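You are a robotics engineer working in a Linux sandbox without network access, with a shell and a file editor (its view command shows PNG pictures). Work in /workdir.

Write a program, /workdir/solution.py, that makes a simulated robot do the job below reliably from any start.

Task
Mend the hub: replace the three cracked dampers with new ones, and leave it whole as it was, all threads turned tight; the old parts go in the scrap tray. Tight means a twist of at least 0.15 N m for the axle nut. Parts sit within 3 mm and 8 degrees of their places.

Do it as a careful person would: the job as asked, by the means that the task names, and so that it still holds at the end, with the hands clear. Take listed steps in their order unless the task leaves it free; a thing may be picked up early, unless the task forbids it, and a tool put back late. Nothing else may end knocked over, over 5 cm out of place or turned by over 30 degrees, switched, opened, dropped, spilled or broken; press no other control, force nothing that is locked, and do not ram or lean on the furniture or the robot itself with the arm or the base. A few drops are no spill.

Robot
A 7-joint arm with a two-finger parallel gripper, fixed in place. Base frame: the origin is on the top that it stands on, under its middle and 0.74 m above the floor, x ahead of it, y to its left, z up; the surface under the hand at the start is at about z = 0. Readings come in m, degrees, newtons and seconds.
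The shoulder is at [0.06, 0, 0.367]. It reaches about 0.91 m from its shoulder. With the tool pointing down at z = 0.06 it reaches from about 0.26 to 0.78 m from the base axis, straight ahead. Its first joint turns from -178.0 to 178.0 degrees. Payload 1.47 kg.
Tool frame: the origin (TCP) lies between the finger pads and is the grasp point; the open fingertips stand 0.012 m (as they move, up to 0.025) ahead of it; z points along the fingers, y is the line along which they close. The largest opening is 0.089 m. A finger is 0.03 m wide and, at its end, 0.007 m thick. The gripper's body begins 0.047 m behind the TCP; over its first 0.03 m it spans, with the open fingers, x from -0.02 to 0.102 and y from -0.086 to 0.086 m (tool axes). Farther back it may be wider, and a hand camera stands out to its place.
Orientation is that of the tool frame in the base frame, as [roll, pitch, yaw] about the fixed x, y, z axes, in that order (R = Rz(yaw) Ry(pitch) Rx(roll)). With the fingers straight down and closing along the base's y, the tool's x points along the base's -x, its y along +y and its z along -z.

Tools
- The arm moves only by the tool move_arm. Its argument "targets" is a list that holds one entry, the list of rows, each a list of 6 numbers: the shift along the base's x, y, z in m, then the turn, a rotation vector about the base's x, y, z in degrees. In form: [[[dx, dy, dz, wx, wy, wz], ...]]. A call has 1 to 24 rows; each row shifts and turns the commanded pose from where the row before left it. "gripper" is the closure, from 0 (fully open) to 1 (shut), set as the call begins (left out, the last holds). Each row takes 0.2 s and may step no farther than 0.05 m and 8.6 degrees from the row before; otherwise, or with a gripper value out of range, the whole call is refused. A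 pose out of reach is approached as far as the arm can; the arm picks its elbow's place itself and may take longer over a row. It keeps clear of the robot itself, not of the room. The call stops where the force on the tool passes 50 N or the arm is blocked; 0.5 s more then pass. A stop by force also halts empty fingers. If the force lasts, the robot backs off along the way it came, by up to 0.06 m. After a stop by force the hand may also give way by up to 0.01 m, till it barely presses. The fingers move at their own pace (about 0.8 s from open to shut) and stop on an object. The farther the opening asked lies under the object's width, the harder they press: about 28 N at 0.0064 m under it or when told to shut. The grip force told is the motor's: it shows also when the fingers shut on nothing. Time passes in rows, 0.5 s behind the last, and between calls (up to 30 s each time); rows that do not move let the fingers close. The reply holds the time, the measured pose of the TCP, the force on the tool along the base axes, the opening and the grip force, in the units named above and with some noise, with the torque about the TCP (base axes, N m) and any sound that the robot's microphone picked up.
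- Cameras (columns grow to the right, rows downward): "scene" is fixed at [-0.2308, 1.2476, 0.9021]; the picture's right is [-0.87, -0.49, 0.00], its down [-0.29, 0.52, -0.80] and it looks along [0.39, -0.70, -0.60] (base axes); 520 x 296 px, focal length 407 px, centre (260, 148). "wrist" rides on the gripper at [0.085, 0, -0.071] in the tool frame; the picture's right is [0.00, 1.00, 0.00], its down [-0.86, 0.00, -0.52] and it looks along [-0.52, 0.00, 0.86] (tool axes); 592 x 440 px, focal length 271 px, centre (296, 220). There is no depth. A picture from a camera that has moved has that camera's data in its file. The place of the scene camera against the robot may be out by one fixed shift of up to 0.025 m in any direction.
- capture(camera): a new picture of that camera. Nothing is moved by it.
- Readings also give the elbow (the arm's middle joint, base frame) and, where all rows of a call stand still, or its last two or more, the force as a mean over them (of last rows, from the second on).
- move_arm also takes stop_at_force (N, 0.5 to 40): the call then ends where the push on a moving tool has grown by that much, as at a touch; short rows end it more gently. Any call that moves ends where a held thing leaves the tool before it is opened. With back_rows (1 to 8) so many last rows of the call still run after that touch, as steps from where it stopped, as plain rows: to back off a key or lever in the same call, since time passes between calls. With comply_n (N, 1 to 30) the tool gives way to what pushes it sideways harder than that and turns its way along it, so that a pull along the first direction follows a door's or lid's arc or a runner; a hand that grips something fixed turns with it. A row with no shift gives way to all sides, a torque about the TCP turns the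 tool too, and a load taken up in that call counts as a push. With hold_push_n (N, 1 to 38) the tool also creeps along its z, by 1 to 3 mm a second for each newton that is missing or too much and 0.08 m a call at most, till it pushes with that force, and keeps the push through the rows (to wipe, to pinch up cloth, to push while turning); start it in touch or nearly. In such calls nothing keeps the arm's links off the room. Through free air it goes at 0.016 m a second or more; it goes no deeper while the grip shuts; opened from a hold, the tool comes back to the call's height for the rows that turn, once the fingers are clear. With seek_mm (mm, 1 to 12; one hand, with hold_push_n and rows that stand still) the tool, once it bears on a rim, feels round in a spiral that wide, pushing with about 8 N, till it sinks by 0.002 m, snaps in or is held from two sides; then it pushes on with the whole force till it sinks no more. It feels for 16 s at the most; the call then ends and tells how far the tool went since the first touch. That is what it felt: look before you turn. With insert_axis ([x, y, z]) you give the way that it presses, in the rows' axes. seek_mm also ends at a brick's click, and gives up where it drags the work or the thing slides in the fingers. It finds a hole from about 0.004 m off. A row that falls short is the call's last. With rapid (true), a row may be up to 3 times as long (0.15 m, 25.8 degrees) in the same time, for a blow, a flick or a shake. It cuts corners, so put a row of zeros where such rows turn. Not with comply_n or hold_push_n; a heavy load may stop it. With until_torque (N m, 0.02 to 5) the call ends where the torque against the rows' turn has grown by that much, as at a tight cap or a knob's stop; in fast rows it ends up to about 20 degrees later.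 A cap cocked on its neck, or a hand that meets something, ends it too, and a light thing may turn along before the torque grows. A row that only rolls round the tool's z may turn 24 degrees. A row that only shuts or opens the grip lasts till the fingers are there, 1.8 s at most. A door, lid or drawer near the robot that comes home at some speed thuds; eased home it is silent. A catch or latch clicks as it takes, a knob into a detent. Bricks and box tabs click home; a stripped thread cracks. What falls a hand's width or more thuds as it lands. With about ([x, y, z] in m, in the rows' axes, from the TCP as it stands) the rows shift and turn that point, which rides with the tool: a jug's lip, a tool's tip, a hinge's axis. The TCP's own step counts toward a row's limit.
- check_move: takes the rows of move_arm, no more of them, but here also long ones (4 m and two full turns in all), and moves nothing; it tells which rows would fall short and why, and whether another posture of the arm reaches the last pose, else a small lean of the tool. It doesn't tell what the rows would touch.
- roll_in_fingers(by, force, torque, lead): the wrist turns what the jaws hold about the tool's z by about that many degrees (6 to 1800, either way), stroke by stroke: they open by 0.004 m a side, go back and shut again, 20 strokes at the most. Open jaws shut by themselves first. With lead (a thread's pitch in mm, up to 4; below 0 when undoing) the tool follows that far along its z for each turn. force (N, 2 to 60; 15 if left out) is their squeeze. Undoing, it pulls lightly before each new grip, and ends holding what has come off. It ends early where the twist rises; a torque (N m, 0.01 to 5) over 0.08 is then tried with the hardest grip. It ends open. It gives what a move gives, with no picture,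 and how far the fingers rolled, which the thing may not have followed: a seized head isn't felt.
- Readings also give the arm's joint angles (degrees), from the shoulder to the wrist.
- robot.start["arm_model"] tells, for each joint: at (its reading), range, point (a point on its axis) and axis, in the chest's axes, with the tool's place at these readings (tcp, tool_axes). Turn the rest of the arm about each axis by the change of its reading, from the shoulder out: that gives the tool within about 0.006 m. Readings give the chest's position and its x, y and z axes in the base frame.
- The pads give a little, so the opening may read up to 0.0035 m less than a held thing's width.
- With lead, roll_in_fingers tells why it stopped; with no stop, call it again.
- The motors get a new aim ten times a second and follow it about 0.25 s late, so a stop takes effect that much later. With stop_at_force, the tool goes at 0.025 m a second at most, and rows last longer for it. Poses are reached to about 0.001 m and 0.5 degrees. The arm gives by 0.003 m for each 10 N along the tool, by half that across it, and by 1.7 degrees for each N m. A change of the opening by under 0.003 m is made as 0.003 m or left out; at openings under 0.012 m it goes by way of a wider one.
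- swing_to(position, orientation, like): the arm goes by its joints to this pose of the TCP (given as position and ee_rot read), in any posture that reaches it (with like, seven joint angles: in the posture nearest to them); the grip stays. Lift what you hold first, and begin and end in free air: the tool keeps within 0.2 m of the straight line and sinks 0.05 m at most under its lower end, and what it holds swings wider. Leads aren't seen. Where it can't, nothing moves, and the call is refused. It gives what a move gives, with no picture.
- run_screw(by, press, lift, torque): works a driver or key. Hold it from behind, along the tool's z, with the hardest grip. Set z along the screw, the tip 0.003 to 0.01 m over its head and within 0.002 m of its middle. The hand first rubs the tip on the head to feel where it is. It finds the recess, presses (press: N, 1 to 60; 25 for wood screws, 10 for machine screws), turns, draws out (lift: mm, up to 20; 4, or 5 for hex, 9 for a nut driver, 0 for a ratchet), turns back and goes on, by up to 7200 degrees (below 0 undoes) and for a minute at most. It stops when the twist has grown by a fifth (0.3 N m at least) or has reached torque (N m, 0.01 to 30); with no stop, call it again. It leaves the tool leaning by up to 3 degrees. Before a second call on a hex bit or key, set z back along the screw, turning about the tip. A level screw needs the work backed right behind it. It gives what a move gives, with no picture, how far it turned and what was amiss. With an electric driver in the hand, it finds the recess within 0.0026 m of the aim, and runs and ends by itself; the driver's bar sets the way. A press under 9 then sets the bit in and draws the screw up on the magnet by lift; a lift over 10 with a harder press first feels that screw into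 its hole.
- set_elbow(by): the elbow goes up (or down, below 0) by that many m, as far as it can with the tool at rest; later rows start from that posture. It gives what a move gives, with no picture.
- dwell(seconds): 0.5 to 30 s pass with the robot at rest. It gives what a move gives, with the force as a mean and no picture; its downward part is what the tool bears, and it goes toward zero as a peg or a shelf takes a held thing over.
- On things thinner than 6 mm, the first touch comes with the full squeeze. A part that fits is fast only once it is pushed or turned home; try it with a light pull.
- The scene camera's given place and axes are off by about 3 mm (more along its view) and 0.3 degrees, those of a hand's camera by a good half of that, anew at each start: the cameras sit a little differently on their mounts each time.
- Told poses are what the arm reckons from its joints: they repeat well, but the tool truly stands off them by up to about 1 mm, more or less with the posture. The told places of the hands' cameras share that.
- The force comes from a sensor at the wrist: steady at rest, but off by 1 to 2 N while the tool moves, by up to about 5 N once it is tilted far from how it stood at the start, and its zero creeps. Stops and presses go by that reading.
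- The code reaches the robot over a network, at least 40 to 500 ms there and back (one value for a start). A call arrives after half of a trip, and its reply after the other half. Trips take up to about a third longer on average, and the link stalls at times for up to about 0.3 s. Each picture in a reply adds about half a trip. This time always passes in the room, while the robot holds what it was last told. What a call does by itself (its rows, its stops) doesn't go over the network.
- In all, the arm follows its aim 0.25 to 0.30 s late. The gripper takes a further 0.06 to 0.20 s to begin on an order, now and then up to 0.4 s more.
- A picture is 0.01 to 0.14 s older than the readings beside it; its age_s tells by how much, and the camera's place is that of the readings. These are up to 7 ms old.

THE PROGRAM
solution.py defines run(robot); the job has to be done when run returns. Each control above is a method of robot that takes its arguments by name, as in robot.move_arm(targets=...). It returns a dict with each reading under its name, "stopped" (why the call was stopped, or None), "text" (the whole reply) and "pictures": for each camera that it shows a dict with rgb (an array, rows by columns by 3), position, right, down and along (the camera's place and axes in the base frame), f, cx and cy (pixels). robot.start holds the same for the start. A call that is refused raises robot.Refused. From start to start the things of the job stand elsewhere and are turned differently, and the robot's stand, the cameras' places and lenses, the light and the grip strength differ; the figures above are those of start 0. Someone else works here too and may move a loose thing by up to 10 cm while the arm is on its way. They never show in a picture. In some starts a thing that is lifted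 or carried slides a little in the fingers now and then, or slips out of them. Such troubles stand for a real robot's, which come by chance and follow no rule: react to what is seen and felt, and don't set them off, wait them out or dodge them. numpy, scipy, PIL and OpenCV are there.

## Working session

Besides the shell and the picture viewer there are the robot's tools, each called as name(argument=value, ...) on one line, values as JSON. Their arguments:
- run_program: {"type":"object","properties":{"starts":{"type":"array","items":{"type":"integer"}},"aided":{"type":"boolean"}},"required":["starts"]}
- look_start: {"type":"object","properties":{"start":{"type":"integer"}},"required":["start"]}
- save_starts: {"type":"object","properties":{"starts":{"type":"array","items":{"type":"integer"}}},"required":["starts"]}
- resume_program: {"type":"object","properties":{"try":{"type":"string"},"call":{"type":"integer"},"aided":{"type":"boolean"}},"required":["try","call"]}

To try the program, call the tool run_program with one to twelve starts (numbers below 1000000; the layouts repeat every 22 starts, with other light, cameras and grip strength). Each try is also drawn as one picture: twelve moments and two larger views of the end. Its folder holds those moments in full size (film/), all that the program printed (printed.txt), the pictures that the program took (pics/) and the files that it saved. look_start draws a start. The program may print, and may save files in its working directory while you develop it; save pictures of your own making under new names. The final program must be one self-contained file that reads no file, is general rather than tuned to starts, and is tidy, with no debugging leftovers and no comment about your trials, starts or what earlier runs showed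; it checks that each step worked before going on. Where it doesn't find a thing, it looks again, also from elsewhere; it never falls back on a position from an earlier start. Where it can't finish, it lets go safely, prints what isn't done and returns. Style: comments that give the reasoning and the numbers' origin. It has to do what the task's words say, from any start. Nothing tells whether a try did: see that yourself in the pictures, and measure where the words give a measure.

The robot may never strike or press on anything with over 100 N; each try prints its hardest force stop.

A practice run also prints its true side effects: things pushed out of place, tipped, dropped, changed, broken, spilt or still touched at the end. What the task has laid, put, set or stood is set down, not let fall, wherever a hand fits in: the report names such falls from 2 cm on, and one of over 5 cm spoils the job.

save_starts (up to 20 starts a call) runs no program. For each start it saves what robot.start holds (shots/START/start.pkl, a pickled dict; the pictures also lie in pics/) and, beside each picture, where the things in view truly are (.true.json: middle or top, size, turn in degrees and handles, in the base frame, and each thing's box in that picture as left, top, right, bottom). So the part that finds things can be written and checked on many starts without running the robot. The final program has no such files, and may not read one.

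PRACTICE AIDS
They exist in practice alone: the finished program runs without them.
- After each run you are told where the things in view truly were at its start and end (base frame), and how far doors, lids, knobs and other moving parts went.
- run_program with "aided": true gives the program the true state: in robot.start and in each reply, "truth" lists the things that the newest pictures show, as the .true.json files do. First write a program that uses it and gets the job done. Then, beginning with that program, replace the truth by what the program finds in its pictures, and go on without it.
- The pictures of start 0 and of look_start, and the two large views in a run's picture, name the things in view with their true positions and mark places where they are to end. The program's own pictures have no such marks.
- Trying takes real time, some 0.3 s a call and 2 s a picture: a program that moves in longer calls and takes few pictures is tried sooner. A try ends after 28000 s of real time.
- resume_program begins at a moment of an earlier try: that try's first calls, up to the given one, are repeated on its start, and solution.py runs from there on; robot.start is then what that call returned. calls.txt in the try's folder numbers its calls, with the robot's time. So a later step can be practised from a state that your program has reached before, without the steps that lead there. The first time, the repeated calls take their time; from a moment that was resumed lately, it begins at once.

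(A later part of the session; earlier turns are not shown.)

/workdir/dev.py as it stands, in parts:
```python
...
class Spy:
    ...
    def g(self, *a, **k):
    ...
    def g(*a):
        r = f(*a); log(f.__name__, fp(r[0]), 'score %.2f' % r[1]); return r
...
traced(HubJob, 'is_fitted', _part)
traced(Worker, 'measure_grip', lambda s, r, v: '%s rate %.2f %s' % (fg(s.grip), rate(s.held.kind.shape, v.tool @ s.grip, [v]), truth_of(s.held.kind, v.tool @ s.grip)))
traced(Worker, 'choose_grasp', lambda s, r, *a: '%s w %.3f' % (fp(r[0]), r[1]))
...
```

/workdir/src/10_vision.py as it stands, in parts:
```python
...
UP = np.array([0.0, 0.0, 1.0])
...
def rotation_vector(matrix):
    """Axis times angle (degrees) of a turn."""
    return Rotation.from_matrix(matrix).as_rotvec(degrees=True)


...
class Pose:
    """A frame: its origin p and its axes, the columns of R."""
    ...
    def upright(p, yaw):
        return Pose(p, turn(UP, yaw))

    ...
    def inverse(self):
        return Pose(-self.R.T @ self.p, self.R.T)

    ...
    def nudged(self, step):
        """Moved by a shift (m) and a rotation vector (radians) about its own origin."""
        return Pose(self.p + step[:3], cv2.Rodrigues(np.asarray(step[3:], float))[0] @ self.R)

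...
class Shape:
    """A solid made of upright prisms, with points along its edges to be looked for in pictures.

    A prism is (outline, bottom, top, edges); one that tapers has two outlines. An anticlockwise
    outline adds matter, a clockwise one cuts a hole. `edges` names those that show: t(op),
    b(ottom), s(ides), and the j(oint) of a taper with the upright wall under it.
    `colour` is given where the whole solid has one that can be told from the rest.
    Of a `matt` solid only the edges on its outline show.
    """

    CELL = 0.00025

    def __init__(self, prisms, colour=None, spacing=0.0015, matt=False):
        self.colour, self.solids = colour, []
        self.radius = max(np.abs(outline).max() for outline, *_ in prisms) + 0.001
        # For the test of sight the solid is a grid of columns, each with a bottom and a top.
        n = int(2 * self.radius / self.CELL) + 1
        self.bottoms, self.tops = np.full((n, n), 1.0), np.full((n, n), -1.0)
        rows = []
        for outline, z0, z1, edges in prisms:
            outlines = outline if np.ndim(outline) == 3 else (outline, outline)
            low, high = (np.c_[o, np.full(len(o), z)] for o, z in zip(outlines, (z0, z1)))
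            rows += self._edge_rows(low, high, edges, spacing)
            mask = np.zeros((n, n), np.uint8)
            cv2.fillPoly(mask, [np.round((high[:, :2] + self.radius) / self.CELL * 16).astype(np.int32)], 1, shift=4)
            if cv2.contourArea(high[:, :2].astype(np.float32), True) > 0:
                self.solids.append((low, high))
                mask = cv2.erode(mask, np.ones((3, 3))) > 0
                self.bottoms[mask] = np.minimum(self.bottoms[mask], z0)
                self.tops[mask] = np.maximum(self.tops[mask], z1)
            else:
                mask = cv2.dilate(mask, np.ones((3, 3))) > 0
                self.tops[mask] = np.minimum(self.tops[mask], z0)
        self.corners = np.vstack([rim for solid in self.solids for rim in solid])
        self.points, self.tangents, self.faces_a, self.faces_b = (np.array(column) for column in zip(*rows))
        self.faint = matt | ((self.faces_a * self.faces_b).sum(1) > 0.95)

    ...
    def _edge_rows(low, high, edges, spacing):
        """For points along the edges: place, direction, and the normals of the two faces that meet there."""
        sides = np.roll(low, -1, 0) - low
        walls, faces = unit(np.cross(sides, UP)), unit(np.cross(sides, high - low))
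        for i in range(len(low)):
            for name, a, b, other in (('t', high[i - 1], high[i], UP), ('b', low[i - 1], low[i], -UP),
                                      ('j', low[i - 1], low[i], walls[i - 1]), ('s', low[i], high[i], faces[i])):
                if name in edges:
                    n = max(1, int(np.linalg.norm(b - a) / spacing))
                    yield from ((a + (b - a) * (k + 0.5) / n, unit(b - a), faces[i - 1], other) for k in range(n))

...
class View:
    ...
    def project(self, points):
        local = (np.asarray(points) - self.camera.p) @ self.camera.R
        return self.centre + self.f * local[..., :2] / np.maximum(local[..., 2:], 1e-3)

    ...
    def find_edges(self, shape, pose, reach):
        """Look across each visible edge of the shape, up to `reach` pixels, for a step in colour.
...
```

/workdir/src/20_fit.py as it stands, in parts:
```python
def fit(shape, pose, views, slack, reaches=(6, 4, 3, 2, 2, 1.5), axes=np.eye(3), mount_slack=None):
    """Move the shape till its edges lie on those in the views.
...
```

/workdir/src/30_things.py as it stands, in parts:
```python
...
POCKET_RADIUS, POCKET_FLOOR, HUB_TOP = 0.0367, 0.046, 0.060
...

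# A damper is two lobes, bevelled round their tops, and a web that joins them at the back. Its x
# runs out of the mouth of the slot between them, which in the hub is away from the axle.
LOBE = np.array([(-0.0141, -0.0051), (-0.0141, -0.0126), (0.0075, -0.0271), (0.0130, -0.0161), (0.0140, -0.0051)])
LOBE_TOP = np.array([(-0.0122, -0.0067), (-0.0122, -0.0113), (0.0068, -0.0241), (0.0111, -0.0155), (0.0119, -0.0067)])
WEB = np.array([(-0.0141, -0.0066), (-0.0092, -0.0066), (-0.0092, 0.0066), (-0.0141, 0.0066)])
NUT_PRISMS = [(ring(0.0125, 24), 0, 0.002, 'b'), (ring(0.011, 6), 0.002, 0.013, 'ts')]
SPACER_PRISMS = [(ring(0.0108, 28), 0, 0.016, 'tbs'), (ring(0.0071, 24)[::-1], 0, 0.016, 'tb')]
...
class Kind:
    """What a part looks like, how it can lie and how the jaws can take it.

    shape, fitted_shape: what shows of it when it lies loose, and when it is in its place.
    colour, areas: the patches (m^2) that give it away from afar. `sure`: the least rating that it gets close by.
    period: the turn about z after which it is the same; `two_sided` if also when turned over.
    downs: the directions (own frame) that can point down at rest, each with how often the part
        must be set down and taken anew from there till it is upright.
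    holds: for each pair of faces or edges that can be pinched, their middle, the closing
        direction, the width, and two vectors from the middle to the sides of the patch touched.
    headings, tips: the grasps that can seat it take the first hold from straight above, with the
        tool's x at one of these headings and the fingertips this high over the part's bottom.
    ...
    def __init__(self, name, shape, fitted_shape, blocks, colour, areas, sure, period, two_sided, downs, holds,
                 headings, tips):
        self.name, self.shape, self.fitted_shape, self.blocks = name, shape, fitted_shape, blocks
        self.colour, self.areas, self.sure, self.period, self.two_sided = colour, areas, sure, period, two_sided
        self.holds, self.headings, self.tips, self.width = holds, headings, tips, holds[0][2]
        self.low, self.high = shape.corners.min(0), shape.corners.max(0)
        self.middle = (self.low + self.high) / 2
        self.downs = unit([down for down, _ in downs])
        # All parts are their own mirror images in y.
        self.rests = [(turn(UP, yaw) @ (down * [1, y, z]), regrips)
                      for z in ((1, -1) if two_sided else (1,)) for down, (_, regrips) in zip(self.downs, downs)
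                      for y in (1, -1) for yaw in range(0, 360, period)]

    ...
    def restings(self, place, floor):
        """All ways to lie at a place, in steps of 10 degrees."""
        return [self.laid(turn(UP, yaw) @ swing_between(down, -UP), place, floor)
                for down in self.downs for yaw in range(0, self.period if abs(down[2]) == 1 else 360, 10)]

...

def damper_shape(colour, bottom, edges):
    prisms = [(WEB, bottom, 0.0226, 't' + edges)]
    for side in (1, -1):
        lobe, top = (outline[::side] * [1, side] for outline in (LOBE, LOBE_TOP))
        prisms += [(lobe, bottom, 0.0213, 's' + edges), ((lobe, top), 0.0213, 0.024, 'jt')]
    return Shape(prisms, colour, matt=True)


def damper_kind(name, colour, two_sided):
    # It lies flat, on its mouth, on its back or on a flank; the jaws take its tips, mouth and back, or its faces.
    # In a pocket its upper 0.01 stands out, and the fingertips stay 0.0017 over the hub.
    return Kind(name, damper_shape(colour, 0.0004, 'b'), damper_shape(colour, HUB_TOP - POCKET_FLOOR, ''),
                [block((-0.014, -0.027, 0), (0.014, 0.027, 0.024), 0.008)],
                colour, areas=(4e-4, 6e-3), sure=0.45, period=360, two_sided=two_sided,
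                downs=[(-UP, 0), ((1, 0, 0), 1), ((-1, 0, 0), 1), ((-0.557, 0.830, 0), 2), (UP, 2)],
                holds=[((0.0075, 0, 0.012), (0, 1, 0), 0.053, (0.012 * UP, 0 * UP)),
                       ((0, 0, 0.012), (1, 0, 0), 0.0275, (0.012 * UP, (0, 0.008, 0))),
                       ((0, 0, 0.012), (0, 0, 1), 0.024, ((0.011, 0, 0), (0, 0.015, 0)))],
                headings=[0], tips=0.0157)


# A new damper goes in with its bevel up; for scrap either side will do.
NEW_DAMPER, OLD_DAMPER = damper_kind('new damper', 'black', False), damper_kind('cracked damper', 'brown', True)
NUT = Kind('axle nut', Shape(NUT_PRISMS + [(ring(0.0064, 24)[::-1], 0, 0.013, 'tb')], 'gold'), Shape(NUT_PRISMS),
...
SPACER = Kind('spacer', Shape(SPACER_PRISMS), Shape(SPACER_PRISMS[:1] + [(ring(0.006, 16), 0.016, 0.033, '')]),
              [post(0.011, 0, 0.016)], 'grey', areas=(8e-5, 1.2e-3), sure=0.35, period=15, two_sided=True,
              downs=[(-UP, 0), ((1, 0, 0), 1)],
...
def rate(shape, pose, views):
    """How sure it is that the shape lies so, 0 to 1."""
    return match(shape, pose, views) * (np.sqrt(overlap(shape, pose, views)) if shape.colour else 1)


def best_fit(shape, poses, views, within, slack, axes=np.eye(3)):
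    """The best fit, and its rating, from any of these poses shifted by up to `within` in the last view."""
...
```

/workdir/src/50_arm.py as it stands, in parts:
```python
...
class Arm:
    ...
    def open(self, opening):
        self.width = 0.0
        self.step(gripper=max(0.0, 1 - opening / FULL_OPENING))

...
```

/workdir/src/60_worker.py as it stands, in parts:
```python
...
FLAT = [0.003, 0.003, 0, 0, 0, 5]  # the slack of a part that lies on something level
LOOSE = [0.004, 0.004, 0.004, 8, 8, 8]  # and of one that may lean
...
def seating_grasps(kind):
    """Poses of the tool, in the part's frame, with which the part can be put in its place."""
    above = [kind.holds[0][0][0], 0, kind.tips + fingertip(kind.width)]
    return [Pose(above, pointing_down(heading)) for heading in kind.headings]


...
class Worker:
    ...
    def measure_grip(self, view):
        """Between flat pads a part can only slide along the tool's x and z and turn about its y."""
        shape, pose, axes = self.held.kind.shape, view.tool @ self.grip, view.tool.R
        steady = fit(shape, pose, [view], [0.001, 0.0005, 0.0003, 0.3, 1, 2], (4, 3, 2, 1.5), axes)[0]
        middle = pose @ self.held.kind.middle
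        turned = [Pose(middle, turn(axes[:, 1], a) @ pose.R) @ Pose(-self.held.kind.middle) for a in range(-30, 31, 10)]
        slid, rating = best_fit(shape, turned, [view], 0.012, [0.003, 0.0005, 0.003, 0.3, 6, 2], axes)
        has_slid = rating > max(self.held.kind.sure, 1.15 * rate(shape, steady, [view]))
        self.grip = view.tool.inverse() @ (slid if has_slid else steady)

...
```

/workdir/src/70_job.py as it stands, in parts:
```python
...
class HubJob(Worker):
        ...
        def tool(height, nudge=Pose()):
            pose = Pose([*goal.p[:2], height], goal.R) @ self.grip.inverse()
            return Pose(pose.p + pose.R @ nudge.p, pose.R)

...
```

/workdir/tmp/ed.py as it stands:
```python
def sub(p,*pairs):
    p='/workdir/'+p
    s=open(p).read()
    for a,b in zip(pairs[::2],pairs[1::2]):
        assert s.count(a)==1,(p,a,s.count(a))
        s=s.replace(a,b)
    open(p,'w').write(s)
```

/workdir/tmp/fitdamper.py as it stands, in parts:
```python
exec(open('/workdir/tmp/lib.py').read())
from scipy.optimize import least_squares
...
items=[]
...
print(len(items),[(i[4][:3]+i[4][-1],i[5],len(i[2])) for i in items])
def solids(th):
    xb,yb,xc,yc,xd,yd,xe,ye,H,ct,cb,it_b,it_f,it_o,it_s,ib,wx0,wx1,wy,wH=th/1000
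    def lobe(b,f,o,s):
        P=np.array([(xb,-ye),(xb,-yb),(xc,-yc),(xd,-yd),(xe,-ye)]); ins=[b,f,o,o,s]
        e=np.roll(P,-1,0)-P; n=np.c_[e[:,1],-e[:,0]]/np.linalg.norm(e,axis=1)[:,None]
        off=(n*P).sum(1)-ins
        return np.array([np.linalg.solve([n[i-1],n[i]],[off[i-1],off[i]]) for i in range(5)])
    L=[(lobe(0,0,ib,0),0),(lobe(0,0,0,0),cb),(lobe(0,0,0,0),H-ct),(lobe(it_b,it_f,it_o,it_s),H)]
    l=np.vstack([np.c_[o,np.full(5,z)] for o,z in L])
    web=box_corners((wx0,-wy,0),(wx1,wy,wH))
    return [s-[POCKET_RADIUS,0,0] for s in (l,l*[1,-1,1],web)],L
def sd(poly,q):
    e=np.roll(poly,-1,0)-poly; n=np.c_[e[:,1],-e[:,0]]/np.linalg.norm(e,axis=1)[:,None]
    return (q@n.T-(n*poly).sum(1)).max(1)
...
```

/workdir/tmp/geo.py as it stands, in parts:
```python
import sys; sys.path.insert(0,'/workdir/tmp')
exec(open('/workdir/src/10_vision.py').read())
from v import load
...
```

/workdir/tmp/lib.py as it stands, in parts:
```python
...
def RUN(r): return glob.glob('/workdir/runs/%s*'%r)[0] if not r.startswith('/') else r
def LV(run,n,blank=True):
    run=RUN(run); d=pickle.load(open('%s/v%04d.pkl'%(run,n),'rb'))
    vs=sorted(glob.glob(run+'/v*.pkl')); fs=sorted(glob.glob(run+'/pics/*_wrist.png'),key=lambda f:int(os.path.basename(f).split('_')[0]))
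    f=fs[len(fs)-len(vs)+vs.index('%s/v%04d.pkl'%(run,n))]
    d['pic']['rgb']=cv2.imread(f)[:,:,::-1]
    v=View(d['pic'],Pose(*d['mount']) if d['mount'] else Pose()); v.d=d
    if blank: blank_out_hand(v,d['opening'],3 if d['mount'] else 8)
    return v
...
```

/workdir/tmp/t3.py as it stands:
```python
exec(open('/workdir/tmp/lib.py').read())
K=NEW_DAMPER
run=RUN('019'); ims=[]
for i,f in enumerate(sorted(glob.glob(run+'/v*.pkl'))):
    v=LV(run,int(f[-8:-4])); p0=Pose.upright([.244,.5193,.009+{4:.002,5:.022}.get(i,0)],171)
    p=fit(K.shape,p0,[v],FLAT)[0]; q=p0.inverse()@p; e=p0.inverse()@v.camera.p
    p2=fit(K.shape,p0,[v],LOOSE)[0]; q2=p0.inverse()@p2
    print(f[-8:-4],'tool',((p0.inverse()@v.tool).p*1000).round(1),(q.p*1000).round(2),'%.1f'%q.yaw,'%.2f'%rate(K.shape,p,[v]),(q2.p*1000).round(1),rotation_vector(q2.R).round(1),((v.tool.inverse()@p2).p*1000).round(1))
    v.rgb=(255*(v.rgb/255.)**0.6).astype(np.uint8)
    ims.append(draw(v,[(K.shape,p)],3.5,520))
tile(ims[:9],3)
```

View /workdir/tmp/a.png

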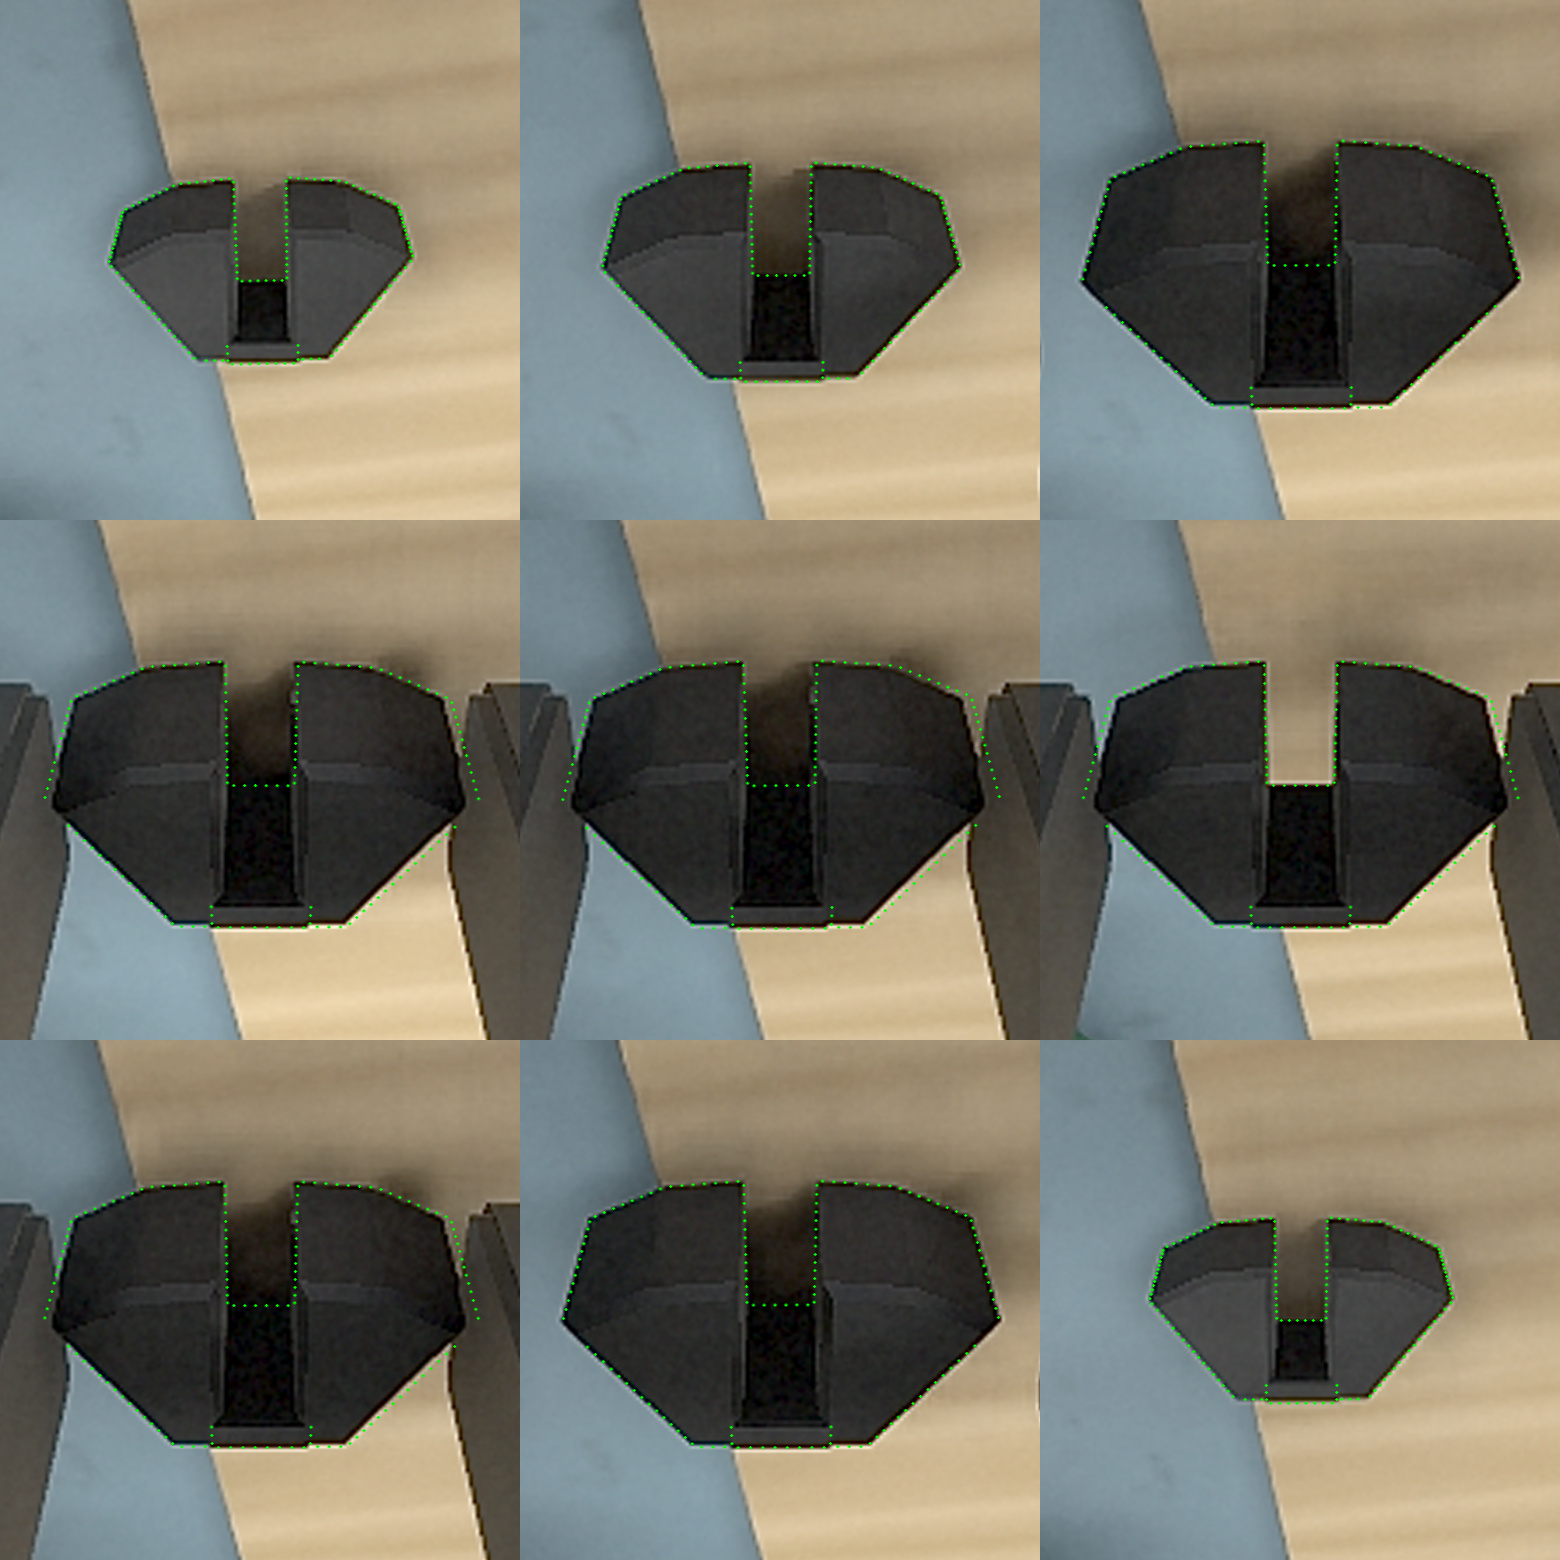

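```bash
cd /workdir; cat > tmp/fitdamper2.py <<'E'
exec(open('/workdir/tmp/lib.py').read())
from scipy.optimize import least_squares
K=NEW_DAMPER; items=[]
p0=Pose.upright([.244,.5196,.009],171)
for run in ['018','019']:
  run=RUN(run)
  for f in sorted(glob.glob(run+'/v*.pkl')):
    v=LV(run,int(f[-8:-4]))
    if v.d['opening']<0.06: continue
    p=fit(K.shape,p0,[v],LOOSE)[0]
    pts,nor,off,sharp,out=v.find_edges(K.shape,p,2)
    k=out&(sharp>0.85); items.append((v,(v.project(p@pts)+nor*off[:,None])[k]))
src=open('/workdir/tmp/fitdamper.py').read()
exec(src[src.index('def solids'):src.index('th0=')].replace('lobe(0,0,ib,0)','lobe(0,0,ib,0)'))
th0=np.array([22.6,12.6,44.2,27.1,49.7,16.1,50.7,5.1,24,2.6,1.5,1.9,2,2,1.6,.8,22.6,27.5,6.6,22.6])
sig=np.array([1,1,1,1,1,1,1,1,.3,1,1,1,1,1,1,1,1,1,1,1.])
def one(S,it,g,x):
    v,q=it
    v.camera=v.told@Pose(*v.d['mount']).nudged(g[4:]*[.001,.001,.001,.002,.002,.002])
    p=p0.nudged(np.r_[g[:3]*.001+x*.0001,0,0,g[3]*.01]); ds=[]
    for s in S:
        px=v.project(p@s); h=cv2.convexHull(px.astype(np.float32),returnPoints=False)[:,0]
        ds.append(sd(px[h],q))
    return np.min(ds,0)
def res(x):
    th=x[:20]; g=x[20:30]; S,_=solids(th)
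    r=[(th-th0)/sig*.3,[(th[0]+th[6]-73.4)*5],g*.1]
    for i,it in enumerate(items):
        xi=x[30+3*i:33+3*i]; r+= [one(S,it,g,xi),xi*.35]
    return np.concatenate(r)
r=least_squares(res,np.r_[th0,np.zeros(10+3*len(items))],loss='soft_l1',f_scale=.3,max_nfev=25)
th=r.x[:20]; print(dict(zip('xb,yb,xc,yc,xd,yd,xe,ye,H,ct,cb,it_b,it_f,it_o,it_s,ib,wx0,wx1,wy,wH'.split(','),th.round(2).tolist())),r.x[20:30].round(2))
S,L=solids(th)
for o,z in L: print(round(z*1000,1),((o-[.0367,0])*1000).round(1).tolist())
print([round(np.median(abs(one(S,it,r.x[20:30],r.x[30+3*i:33+3*i]))),2) for i,it in enumerate(items)]); print(r.x[30:].reshape(-1,3).round(0).T)
E
time python3 tmp/fitdamper2.py
```

```text
{'xb': 22.75, 'yb': 12.45, 'xc': 44.15, 'yc': 26.89, 'xd': 49.63, 'yd': 16.0, 'xe': 50.64, 'ye': 5.05, 'H': 22.17, 'ct': 1.83, 'cb': 0.03, 'it_b': 1.18, 'it_f': 1.32, 'it_o': 1.21, 'it_s': 1.19, 'ib': 0.67, 'wx0': 22.8, 'wx1': 27.69, 'wy': 3.93, 'wH': 21.63} [ 0.09 -0.55  0.93 -0.15  0.17  0.15  1.33  1.25 -0.64  0.17]
0 [[-13.9, -5.1], [-13.9, -12.5], [6.9, -26.5], [12.3, -15.8], [13.3, -5.1]]
0.0 [[-13.9, -5.1], [-13.9, -12.5], [7.4, -26.9], [12.9, -16.0], [13.9, -5.1]]
20.3 [[-13.9, -5.1], [-13.9, -12.5], [7.4, -26.9], [12.9, -16.0], [13.9, -5.1]]
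22.2 [[-12.8, -6.2], [-12.8, -11.6], [7.0, -25.0], [11.7, -15.7], [12.6, -6.2]]
[np.float64(0.1), np.float64(0.08), np.float64(0.08), np.float64(0.08), np.float64(0.11), np.float64(0.11), np.float64(0.09), np.float64(0.1), np.float64(0.11), np.float64(0.09), np.float64(0.07), np.float64(0.09), np.float64(0.07), np.float64(0.08), np.float64(0.07), np.float64(0.08), np.float64(0.12), np.float64(0.16), np.float64(0.09), np.float64(0.1), np.float64(0.11), np.float64(0.09), np.float64(0.08)]
[[ 3.  1.  3.  1. -1. -1. -1. -1. -3.  2.  1. -1. -0. -1. -0. -2. -3. -1.  2.  0.  0.  0.  2.]
 [-0.  2.  0.  0. -1. -1.  2.  1.  2. -1. -0. -2. -1. -2. -2.  1. -1. -0.  1. -1. -0.  1.  2.]
 [-0.  1. -1. -0.  1.  0. -1.  0. -0. -0. -0.  0.  0.  1.  1. -1. -1. -0.  1.  0. -0.  0.  1.]]
real	0m8.699s
user	0m8.314s
sys	0m0.179s
```

```bash
cd /workdir; sed -e 's/r=\[(th-th0)\/sig\*.3,\[(th\[0\]+th\[6\]-73.4)\*5\],g\*.1\]/r=[(th-th0)\/sig*.3,[(th[0]+th[6]-73.4)*5],g[:4]*.1,g[4:]*30]/' tmp/fitdamper2.py > tmp/fd3.py; python3 tmp/fd3.py | cut -c1-400; python3 - <<'E'
exec(open('/workdir/tmp/lib.py').read())
K=NEW_DAMPER
# side profile from the arch views
for n in (22,26):
    v=LV('016_start2',n)
    c=np.array([.844,.262,.014])
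    for H in (0.022,0.0225,0.023,0.0235,0.024):
        prisms = [(WEB, 0, H-.0006, 'tb')]
        for side in (1, -1):
            lobe, top = (outline[::side] * [1, side] for outline in (LOBE, (LOBE_TOP*.65+LOBE*.35)))
            prisms += [(lobe, 0, H-.0019, 'sb'), ((lobe, top), H-.0019, H, 'jt')]
        S=Shape(prisms,'black',matt=True)
        p,r=best_fit(S,K.restings(c,0),[v],0.01,FLAT)
        _,_,off,sharp,out=v.find_edges(S,p,2)
        print(n,H,round(r,3),round(np.mean(sharp*np.exp(-.5*(off/.25)**2)),3))
E
```

```text
{'xb': 22.68, 'yb': 12.52, 'xc': 44.19, 'yc': 27.04, 'xd': 49.71, 'yd': 16.08, 'xe': 50.72, 'ye': 5.09, 'H': 22.46, 'ct': 2.09, 'cb': 0.03, 'it_b': 1.32, 'it_f': 1.44, 'it_o': 1.38, 'it_s': 1.42, 'ib': 0.61, 'wx0': 22.73, 'wx1': 27.57, 'wy': 3.91, 'wH': 21.76} [ 0.09 -0.54  1.46 -0.08 -0.02  0.01  0.   -0.   -0.01 -0.  ]
0 [[-14.0, -5.1], [-14.0, -12.5], [7.0, -26.7], [12.4, -15.9], [13.4, -5.1]]
0.0 [[-14.0, -5.1], [-14.0, -12.5], [7.5, -27.0], [13.0, -16.1], [14.0, -5.1]]
20.4 [[-14.0, -5.1], [-14.0, -12.5], [7.5, -27.0], [13.0, -16.1], [14.0, -5.1]]
22.5 [[-12.7, -6.5], [-12.7, -11.7], [7.0, -25.0], [11.7, -15.7], [12.5, -6.5]]
[np.float64(0.11), np.float64(0.11), np.float64(0.12), np.float64(0.07), np.float64(0.1), np.float64(0.1), np.float64(0.1), np.float64(0.11), np.float64(0.13), np.float64(0.11), np.float64(0.07), np.float64(0.12), np.float64(0.08), np.float64(0.09), np.float64(0.08), np.float64(0.14), np.float64(0.17), np.float64(0.17), np.float64(0.13), np.float64(0.07), np.float64(0.11), np.float64(0.09), np.flo
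[[ 3.  1.  2.  0. -1. -1. -1. -1. -2.  2.  0. -1. -0. -1. -0. -2. -2. -1.  2.  0.  0.  1.  2.]
 [-0.  2.  0.  0. -0. -1.  1.  0.  2. -1. -0. -2. -1. -2. -1.  1. -0. -0.  1. -1. -0.  1.  1.]
 [-0.  1. -1. -0.  1.  0. -1. -0. -0. -0. -0.  0.  0.  1.  1. -1. -1. -0.  1.  0. -0.  1.  1.]]
22 0.022 0.587 0.462
22 0.0225 0.58 0.455
22 0.023 0.667 0.411
22 0.0235 0.765 0.609
22 0.024 0.739 0.508
26 0.022 0.582 0.487
26 0.0225 0.623 0.486
26 0.023 0.749 0.478
26 0.0235 0.794 0.684
26 0.024 0.75 0.521
```

```bash
cd /workdir; python3 - <<'E'
s=open('/workdir/tmp/fd3.py').read()
s=s.replace(".replace('lobe(0,0,ib,0)','lobe(0,0,ib,0)')",".replace('lobe(0,0,ib,0)','lobe(ib,ib,ib,ib)').replace('-wy,0)','-wy,H-wH)')")
s=s.replace("24,2.6,1.5,1.9,2,2,1.6,.8,22.6,27.5,6.6,22.6","23.7,2,2,1.4,1.4,1.4,1.4,1.4,22.6,27.5,6.6,23").replace("1,1,.3,1","1,1,.01,1")
open('/workdir/tmp/fd4.py','w').write(s)
E
python3 tmp/fd4.py | cut -c1-420 | sed 's/np.float64//g'
```

```text
{'xb': 22.67, 'yb': 12.55, 'xc': 44.18, 'yc': 27.05, 'xd': 49.7, 'yd': 16.11, 'xe': 50.73, 'ye': 5.11, 'H': 23.7, 'ct': 1.91, 'cb': 1.57, 'it_b': 1.03, 'it_f': 1.24, 'it_o': 1.18, 'it_s': 0.73, 'ib': 1.4, 'wx0': 23.13, 'wx1': 26.87, 'wy': 3.96, 'wH': 23.73} [ 0.08 -0.55 -0.02 -0.09 -0.    0.    0.   -0.   -0.   -0.  ]
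0 [[-12.6, -6.5], [-12.6, -11.8], [6.9, -25.0], [11.6, -15.7], [12.5, -6.5]]
1.6 [[-14.0, -5.1], [-14.0, -12.5], [7.5, -27.0], [13.0, -16.1], [14.0, -5.1]]
21.8 [[-14.0, -5.1], [-14.0, -12.5], [7.5, -27.0], [13.0, -16.1], [14.0, -5.1]]
23.7 [[-13.0, -5.8], [-13.0, -11.8], [7.1, -25.3], [11.8, -15.8], [12.8, -5.8]]
[(0.1), (0.07), (0.08), (0.07), (0.1), (0.11), (0.08), (0.11), (0.12), (0.07), (0.07), (0.09), (0.08), (0.09), (0.08), (0.07), (0.08), (0.14), (0.08), (0.08), (0.08), (0.09), (0.07)]
[[ 2.  1.  4.  1. -1. -1. -1. -2. -3.  2.  0. -2. -0. -1.  0. -2. -3. -2.  3.  0.  1.  0.  3.]
 [-1.  1.  0.  0. -0. -1.  2.  1.  2. -1. -1. -2. -1. -3. -1.  1. -0. -0.  1. -1. -0.  2.  2.]
 [-0.  2.  0.  0.  1.  0. -0.  1.  0. -2.  0.  0. -0.  0.  0. -2. -1. -0. -1.  0. -1.  1. -0.]]
```

```bash
cd /workdir; python3 - <<'E'
exec(open('/workdir/tmp/ed.py').read())
sub('src/10_vision.py',
"b(ottom), s(ides), and the j(oint) of a taper with the upright wall under it.","b(ottom), s(ides), and the l(ower) or u(pper) rim of a taper where it joins an upright wall.",
"""('j', low[i - 1], low[i], walls[i - 1]), ('s', low[i], high[i], faces[i])):""",
"""('u', high[i - 1], high[i], walls[i - 1]), ('l', low[i - 1], low[i], walls[i - 1]),
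                                      ('s', low[i], high[i], faces[i])):""",
"""            mask = np.zeros((n, n), np.uint8)
            cv2.fillPoly(mask, [np.round((high[:, :2] + self.radius) / self.CELL * 16).astype(np.int32)], 1, shift=4)
""","""            cells = [np.round((o + self.radius) / self.CELL * 16).astype(np.int32) for o in outlines]
            mask = np.minimum(*[cv2.fillPoly(np.zeros((n, n), np.uint8), [c], 1, shift=4) for c in cells])
""","if cv2.contourArea(high[:, :2].astype(np.float32), True) > 0:","if cv2.contourArea(cells[0], True) > 0:")
s=open('src/30_things.py').read()
a=s.index('# A damper is two lobes'); b=s.index('NUT_PRISMS =')
s=s[:a]+'''# A damper is two lobes, bevelled round both faces, and a web that joins them at the back. Its x
# runs out of the mouth of the slot between them, which in the hub is away from the axle.
LOBE = np.array([(-0.0140, -0.0051), (-0.0140, -0.0125), (0.0075, -0.0271), (0.0130, -0.0161), (0.0140, -0.0051)])
LOBE_FACE = np.array([(-0.0128, -0.0062), (-0.0128, -0.0118), (0.0070, -0.0252), (0.0117, -0.0157), (0.0127, -0.0062)])
WEB = np.array([(-0.0136, -0.005), (-0.0097, -0.005), (-0.0097, 0.005), (-0.0136, 0.005)])
'''+s[b:]
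a=s.index('def damper_shape('); b=s.index('    # It lies flat')
s=s[:a]+'''def damper_shape(colour, sunk=0.0, squeeze=1.0):
    """What shows of a damper that is `sunk` so deep in a pocket, or squeezed to this share of its width."""
    prisms = [(WEB, sunk, 0.0237, 't' if sunk else 'tb')]
    for side in (1, -1):
        lobe, face = (outline[::side] * [1, side * squeeze] for outline in (LOBE, LOBE_FACE))
        prisms += [(lobe, sunk or 0.0017, 0.0219, 's'), ((lobe, face), 0.0219, 0.0237, 'lt')]
        prisms += [] if sunk else [((face, lobe), 0, 0.0017, 'bu')]
    return Shape(prisms, colour, matt=True)


def damper_kind(name, colour):
'''+s[b:]
open('src/30_things.py','w').write(s)
sub('src/30_things.py',
"Kind(name, damper_shape(colour, 0.0004, 'b'), damper_shape(colour, HUB_TOP - POCKET_FLOOR, ''),","Kind(name, damper_shape(colour), damper_shape(colour, sunk=HUB_TOP - POCKET_FLOOR),",
'two_sided=two_sided,','two_sided=True,',', (UP, 2)],\n                holds=[((0.0075','],\n                holds=[((0.0075',
"headings=[0], tips=0.0157)","headings=[0], tips=0.0157, held_shape=damper_shape(colour, squeeze=0.955))",
"# A new damper goes in with its bevel up; for scrap either side will do.\nNEW_DAMPER, OLD_DAMPER = damper_kind('new damper', 'black', False), damper_kind('cracked damper', 'brown', True)",
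"NEW_DAMPER, OLD_DAMPER = damper_kind('new damper', 'black'), damper_kind('cracked damper', 'brown')",
"                 headings, tips):","                 headings, tips, held_shape=None):",
"        self.low, self.high = shape","        self.held_shape = held_shape or shape\n        self.low, self.high = shape",
"    shape, fitted_shape: what shows of it when it lies loose, and when it is in its place.","    shape, fitted_shape, held_shape: what shows of it when it lies loose, in its place, and in the jaws.")
sub('src/60_worker.py',"shape, pose, axes = self.held.kind.shape,","shape, pose, axes = self.held.kind.held_shape,")
sub('dev.py',"rate(s.held.kind.shape,","rate(s.held.kind.held_shape,")
E
python3 tmp/t3.py; sed -e "s/RUN('019')/RUN('018')/; s/+{4:.002,5:.022}.get(i,0)//" tmp/t3.py > tmp/t4.py; python3 tmp/t4.py | cut -c1-100; cat > tmp/t1.py <<'E'
exec(open('/workdir/tmp/lib.py').read())
g=seating_grasps(NEW_DAMPER)[0].inverse()
for sq in (1,.97,.955,.94):
  print('squeeze',sq)
  for run,n,col in (('019',38,'black'),('019',42,'black'),('017',215,'black'),('017',219,'black'),('017',250,'black'),('017',254,'black'),('016_start0',150,'brown'),('016_start0',168,'brown'),('016_start0',186,'brown'),('016_start2',144,'brown'),('016_start2',163,'brown')):
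    S=damper_shape(col,squeeze=sq); v=LV(run,n); pose=v.tool@g; o=[]
    for sl in ([0.001, 0.0005, 0.0003, 0.3, 1, 2],[0.003, 0.0005, 0.003, 0.3, 6, 2]):
        p=fit(S,pose,[v],sl,(4,3,2,1.5),v.tool.R)[0]; q=v.tool.inverse()@p
        o+=[(q.p*1000).round(1),rotation_vector(q.R@g.R.T).round(1),round(rate(S,p,[v]),2)]
    print(run[:3],n,*o, v.d['grip'] and (v.d['grip'][0]*1000).round(1))
E
python3 tmp/t1.py
```

```text
0032 tool [ 6.9  0.4 97.7] [-0.37  0.06  0.  ] -0.0 0.83 [-0.6  0.  -0.5] [-0.2 -0.1 -0. ] [-7.5  0.8 98.2]
0034 tool [ 7.1  0.7 67.8] [-0.16  0.32  0.  ] -0.1 0.86 [-0.2  0.3 -0.1] [ 0.1 -0.1 -0.1] [-7.3  0.5 67.9]
0036 tool [ 6.6 -0.1 37.4] [-0.12  0.25  0.  ] -0.1 0.83 [-0.2  0.2 -0.1] [ 0.  -0.4 -0.1] [-6.7 -0.2 37.6]
0038 tool [ 6.6  0.3 38.2] [-0.34 -0.03  0.  ] -0.9 0.67 [-1.4  0.1 -0.6] [-1.2  3.   0.2] [-7.9  0.3 38.9]
0040 tool [ 6.7  0.2 37.6] [ 0.43 -0.1   0.  ] -0.6 0.64 [-1.2  0.1 -1.2] [-1.1  3.1  0.2] [-7.9  0.3 38.8]
0042 tool [ 6.7  0.2 38. ] [-0.09  0.15  0.  ] -0.0 0.70 [-1.4  0.2 -1.2] [-0.4  2.   0.2] [-8.1  0.1 39.2]
0044 tool [ 6.7  0.  38.2] [-0.18 -0.23  0.  ] -0.7 0.68 [-1.2 -0.1 -0.7] [-1.   2.8  0.2] [-7.9  0.3 38.9]
0046 tool [ 6.8  0.5 37.8] [-0.19  0.08  0.  ] -0.1 0.83 [-0.   0.1  0.1] [-0.1 -0.1 -0.1] [-6.8  0.6 37.6]
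0048 tool [ 6.6  0.2 98.2] [-0.35 -0.04  0.  ] -0.1 0.83 [-0.5 -0.  -0.3] [ 0.   0.1 -0.2] [-7.1  0.5 98.6]
0032 tool [-0.8  0.4 56.2] [-0.41  0.33  0.  ] -0.1 0.90 [-0.4  0.6  0.2] [ 0.3 -0.1  0. ] [-0.1  0.
0034 tool [-0.9  0.7 56.2] [-0.11  0.01  0.  ] 0.1 0.82 [-0.4  0.2  0.3] [0.4 0.6 0.2] [-0.9 -0.  55
0036 tool [-1.   0.6 56.4] [-0.39  0.19  0.  ] -0.2 0.84 [-0.6  0.2  0.1] [ 0.1  0.6 -0.1] [-0.7 -0.
0038 tool [-0.7  0.2 56.4] [-0.2   0.22  0.  ] -0.3 0.82 [-0.5  0.1  0.2] [-0.4  1.  -0.4] [-0.  -0.
0040 tool [-0.7  0.2 56.6] [-0.06  0.21  0.  ] -0.1 0.90 [-0.1 -0.1  0.4] [-0.1 -0.1 -0.2] [ 0.2 -0.
0042 tool [-0.4  0.6 55.7] [-0.04  0.22  0.  ] 0.1 0.92 [-0.   0.1  0. ] [-0.2 -0.1  0.1] [ 0.7 -0.1
0044 tool [-0.5  0.5 55.5] [ 0.1 -0.   0. ] 0.1 0.85 [ 0.2 -0.1  0.1] [-0.5 -0.2  0.3] [ 0.9  0.2 55
0046 tool [-0.2  0.6 56. ] [0.06 0.2  0.  ] -0.1 0.85 [0.3 0.4 0.2] [ 0.5 -0.3 -0.3] [ 0.4  0.3 55.7
0048 tool [-0.2  0.8 55.6] [0.23 0.14 0.  ] -0.2 0.88 [0.3 0.4 0.2] [ 0.4 -0.1 -0.3] [-0.2  0.8 55.4
0052 tool [ -0.3   0.9 110.6] [-0.35  0.41  0.  ] 0.0 0.92 [-0.3  0.3 -0.4] [0.7 0.2 0. ] [ -0.8  -0
0054 tool [ -0.4   0.6 111. ] [-0.2  0.3  0. ] 0.0 0.83 [-0.3  0.4 -0.1] [0.5 0.6 0.1] [ -0.5  -0.2 
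0056 tool [ -0.1   0.6 111. ] [-0.03  0.5   0.  ] -0.1 0.85 [ 0.1  0.5 -0.6] [0.3 0.9 0. ] [ -0.5   
0058 tool [ -0.6   1.1 111.2] [-0.18  0.34  0.  ] -0.2 0.83 [-0.2  0.5 -0.4] [-0.2  1.2 -0.1] [ -0.3
0060 tool [ -0.7   0.7 110.8] [-0.1   0.47  0.  ] -0.2 0.88 [-0.1  0.3  0.1] [-0.8  0.1 -0.2] [ -0. 
0062 tool [ -0.5   0.6 111.2] [-0.17  0.37  0.  ] 0.1 0.88 [-0.1  0.3  0.1] [-0.3 -0.2  0.1] [  0.8 
0064 tool [ -0.4   0.8 110.8] [0.24 0.06 0.  ] 0.2 0.85 [ 0.1  0.1 -0.5] [-0.4 -0.2  0.2] [  0.9   0
0066 tool [ -0.3   0.9 111. ] [0.33 0.35 0.  ] -0.1 0.85 [ 0.1  0.3 -0.6] [ 0.  -0.5 -0. ] [ -0.1   
0068 tool [ -0.5   1.2 111. ] [0.14 0.42 0.  ] -0.0 0.81 [ 0.2  0.7 -0.2] [ 1.4 -0.6 -0.2] [ -0.5   
squeeze 1
019 38 [-7.1  0.4 38.3] [-0.  -1.   0.3] 0.69 [-7.9  0.1 38.8] [-0.1 -3.4 -0.1] 0.72 None
019 42 [-7.4  0.1 38.5] [ 0.  -1.7 -0.2] 0.8 [-8.1  0.  39.2] [-0.  -2.  -0.2] 0.83 None
017 215 [-7.8 -0.1 38.6] [ 0.  -1.7 -0.1] 0.79 [-8.6 -0.  39.4] [ 0.1 -1.9  0.1] 0.85 [-7.  -0.  38.2]
017 219 [-7.6  0.  38.5] [ 0.  -1.5 -0.2] 0.75 [-8.5 -0.  39.3] [ 0.1 -1.8  0. ] 0.79 [-8.7 -0.1 38.7]
017 250 [-7.7  0.1 38.4] [-0.  -1.3 -0.8] 0.76 [-8.7  0.1 39.4] [-0.  -2.2 -0.5] 0.83 [-7.9 -0.  38.2]
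017 254 [-7.6  0.  38.3] [-0.  -0.8 -0.9] 0.7 [-8.5  0.1 39.3] [ 0.  -1.5 -0.4] 0.74 [-9.   0.  38.7]
016 150 [-7.3 -0.2 38.4] [ 0.  -1.  -0.4] 0.6 [-7.8 -0.2 38.8] [ 0.  -1.3 -0.2] 0.62 [-7.3  0.  38.3]
016 168 [-7.2 -0.4 38.2] [-0.  -1.  -0.4] 0.61 [-8.  -0.1 39.1] [ 0.2 -1.5 -0.1] 0.65 [-7.7  0.  38.4]
016 186 [-8.1  0.1 38.2] [ 0.1 -1.1  0.2] 0.65 [-8.5  0.  38.3] [ 0.1 -2.6 -0. ] 0.64 [-7.6  0.  37.8]
016 144 [-7.8  0.  38.2] [ 0.  -0.9  0.2] 0.48 [-8.5  0.  38.8] [ 0.  -1.9  0.2] 0.49 [-7.3 -0.1 38. ]
016 163 [-7.7 -0.2 38.2] [-0.  -1.1 -1.1] 0.61 [-8.5 -0.2 39. ] [ 0.  -1.9 -0.5] 0.64 [-7.4 -0.1 38.2]
squeeze 0.97
019 38 [-6.8  0.1 38.1] [-0.1 -0.5 -0.1] 0.78 [-6.8  0.1 38.1] [-0.1 -0.7 -0. ] 0.79 None
019 42 [-7.   0.  38.1] [-0. -1. -0.] 0.91 [-7.   0.  38.1] [-0.  -1.3  0. ] 0.91 None
017 215 [-7.4 -0.  38.3] [ 0.1 -0.9  0.1] 0.89 [-7.5 -0.  38.4] [ 0.1 -1.2  0.1] 0.89 [-7.  -0.  38.2]
017 219 [-7.3 -0.  38.2] [ 0.1 -0.9  0. ] 0.87 [-7.4 -0.  38.2] [ 0.1 -1.2  0. ] 0.87 [-8.7 -0.1 38.7]
017 250 [-7.5  0.  38.2] [ 0.1 -1.2 -0.4] 0.9 [-7.6  0.  38.3] [ 0.1 -1.7 -0.4] 0.91 [-7.9 -0.  38.2]
017 254 [-7.3  0.1 38.1] [ 0.1 -0.7 -0.3] 0.81 [-7.3  0.1 38. ] [ 0.1 -0.9 -0.3] 0.81 [-9.   0.  38.7]
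016 150 [-6.9 -0.1 38. ] [-0.  -0.7  0. ] 0.65 [-6.8 -0.1 37.9] [-0. -1.  0.] 0.65 [-7.3  0.  38.3]
016 168 [-7.  -0.  38.1] [ 0.  -0.7 -0.2] 0.74 [-7.   0.  38.1] [ 0.  -0.9 -0.2] 0.74 [-7.7  0.  38.4]
016 186 [-7.6  0.  37.7] [ 0.  -0.5 -0.2] 0.74 [-7.4  0.  37.4] [ 0.  -1.  -0.1] 0.74 [-7.6  0.  37.8]
016 144 [-7.5  0.  38. ] [ 0.  -0.7  0. ] 0.57 [-7.5  0.  37.9] [ 0.  -1.2  0. ] 0.57 [-7.3 -0.1 38. ]
016 163 [-7.5 -0.1 38.1] [ 0.  -1.2 -0.3] 0.68 [-7.6 -0.1 38.1] [ 0.1 -1.6 -0.3] 0.68 [-7.4 -0.1 38.2]
squeeze 0.955
019 38 [-6.3  0.  37.8] [-0.   0.5 -0.1] 0.82 [-6.2  0.  37.7] [-0.   0.6 -0. ] 0.81 None
019 42 [-6.4  0.  37.8] [-0.  0. -0.] 0.91 [-6.4  0.  37.6] [-0.  -0.8  0. ] 0.92 None
017 215 [-6.9 -0.  37.9] [ 0.1 -0.1  0.1] 0.89 [-6.8 -0.  37.7] [ 0.1 -0.7  0.1] 0.89 [-7.  -0.  38.2]
017 219 [-6.8 -0.  37.8] [ 0.  -0.4 -0.1] 0.87 [-6.7 -0.  37.6] [ 0.  -0.8 -0.1] 0.88 [-8.7 -0.1 38.7]
017 250 [-6.9  0.  37.9] [ 0.1 -0.1 -0.3] 0.9 [-6.9  0.  37.7] [ 0.1 -0.9 -0.3] 0.91 [-7.9 -0.  38.2]
017 254 [-6.9  0.  37.7] [ 0.1 -0.1 -0.3] 0.83 [-6.7  0.1 37.6] [ 0.1 -0.4 -0.3] 0.82 [-9.   0.  38.7]
016 150 [-6.5 -0.  37.7] [ 0.  -0.4  0.1] 0.66 [-6.3 -0.1 37.4] [-0.  -0.8  0.1] 0.66 [-7.3  0.  38.3]
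016 168 [-6.5  0.  37.7] [ 0.  -0.1 -0.2] 0.73 [-6.4  0.  37.5] [ 0.  -0.6 -0.2] 0.73 [-7.7  0.  38.4]
016 186 [-7.1  0.1 37.3] [-0.   0.3 -0.2] 0.74 [-6.8  0.1 36.9] [-0.  -0.3 -0.2] 0.75 [-7.6  0.  37.8]
016 144 [-7.  -0.  37.7] [ 0.  -0.1 -0.1] 0.56 [-7.  -0.  37.4] [ 0.  -1.1 -0.1] 0.57 [-7.3 -0.1 38. ]
016 163 [-7.1 -0.1 37.8] [ 0.  -0.5 -0.3] 0.68 [-7.  -0.1 37.5] [ 0.1 -1.3 -0.3] 0.68 [-7.4 -0.1 38.2]
squeeze 0.94
019 38 [-5.9  0.  37.4] [-0.1  1.3 -0.1] 0.8 [-5.5  0.  37.1] [-0.1  1.8 -0.1] 0.82 None
019 42 [-5.9  0.  37.4] [-0.1  1.1 -0.1] 0.87 [-5.6  0.  37.1] [-0.1  1.3 -0.1] 0.88 None
017 215 [-6.3 -0.  37.5] [0.1 0.9 0.1] 0.84 [-6.  -0.  36.8] [ 0.1 -0.6  0.2] 0.85 [-7.  -0.  38.2]
017 219 [-6.3 -0.1 37.4] [ 0.   0.6 -0.1] 0.84 [-6.  -0.  36.8] [ 0.1 -0.6 -0.1] 0.86 [-8.7 -0.1 38.7]
017 250 [-6.5  0.  37.5] [ 0.1  0.6 -0.4] 0.85 [-6.2  0.1 37.1] [ 0.1  0.4 -0.3] 0.88 [-7.9 -0.  38.2]
017 254 [-6.4  0.1 37.4] [ 0.1  0.7 -0.4] 0.81 [-5.9  0.1 36.9] [ 0.1  0.8 -0.3] 0.82 [-9.   0.  38.7]
016 150 [-6.1 -0.1 37.5] [-0.   0.5  0. ] 0.61 [-5.5 -0.1 36.4] [-0.  -0.7  0.1] 0.65 [-7.3  0.  38.3]
016 168 [-6.1 -0.  37.5] [ 0.   0.7 -0.3] 0.69 [-5.7 -0.  36.7] [ 0.  -0.4 -0.2] 0.72 [-7.7  0.  38.4]
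016 186 [-6.8  0.  37.1] [-0.   0.9 -0.3] 0.7 [-6.1  0.  36.3] [-0.   0.8 -0.2] 0.76 [-7.6  0.  37.8]
016 144 [-6.8 -0.1 37.6] [-0.1  0.2 -0.4] 0.53 [-6.1 -0.  36.5] [-0.  -0.7 -0.1] 0.57 [-7.3 -0.1 38. ]
016 163 [-6.6 -0.1 37.5] [ 0.   0.4 -0.3] 0.65 [-6.1 -0.1 36.5] [ 0.  -1.2 -0.2] 0.67 [-7.4 -0.1 38.2]
```

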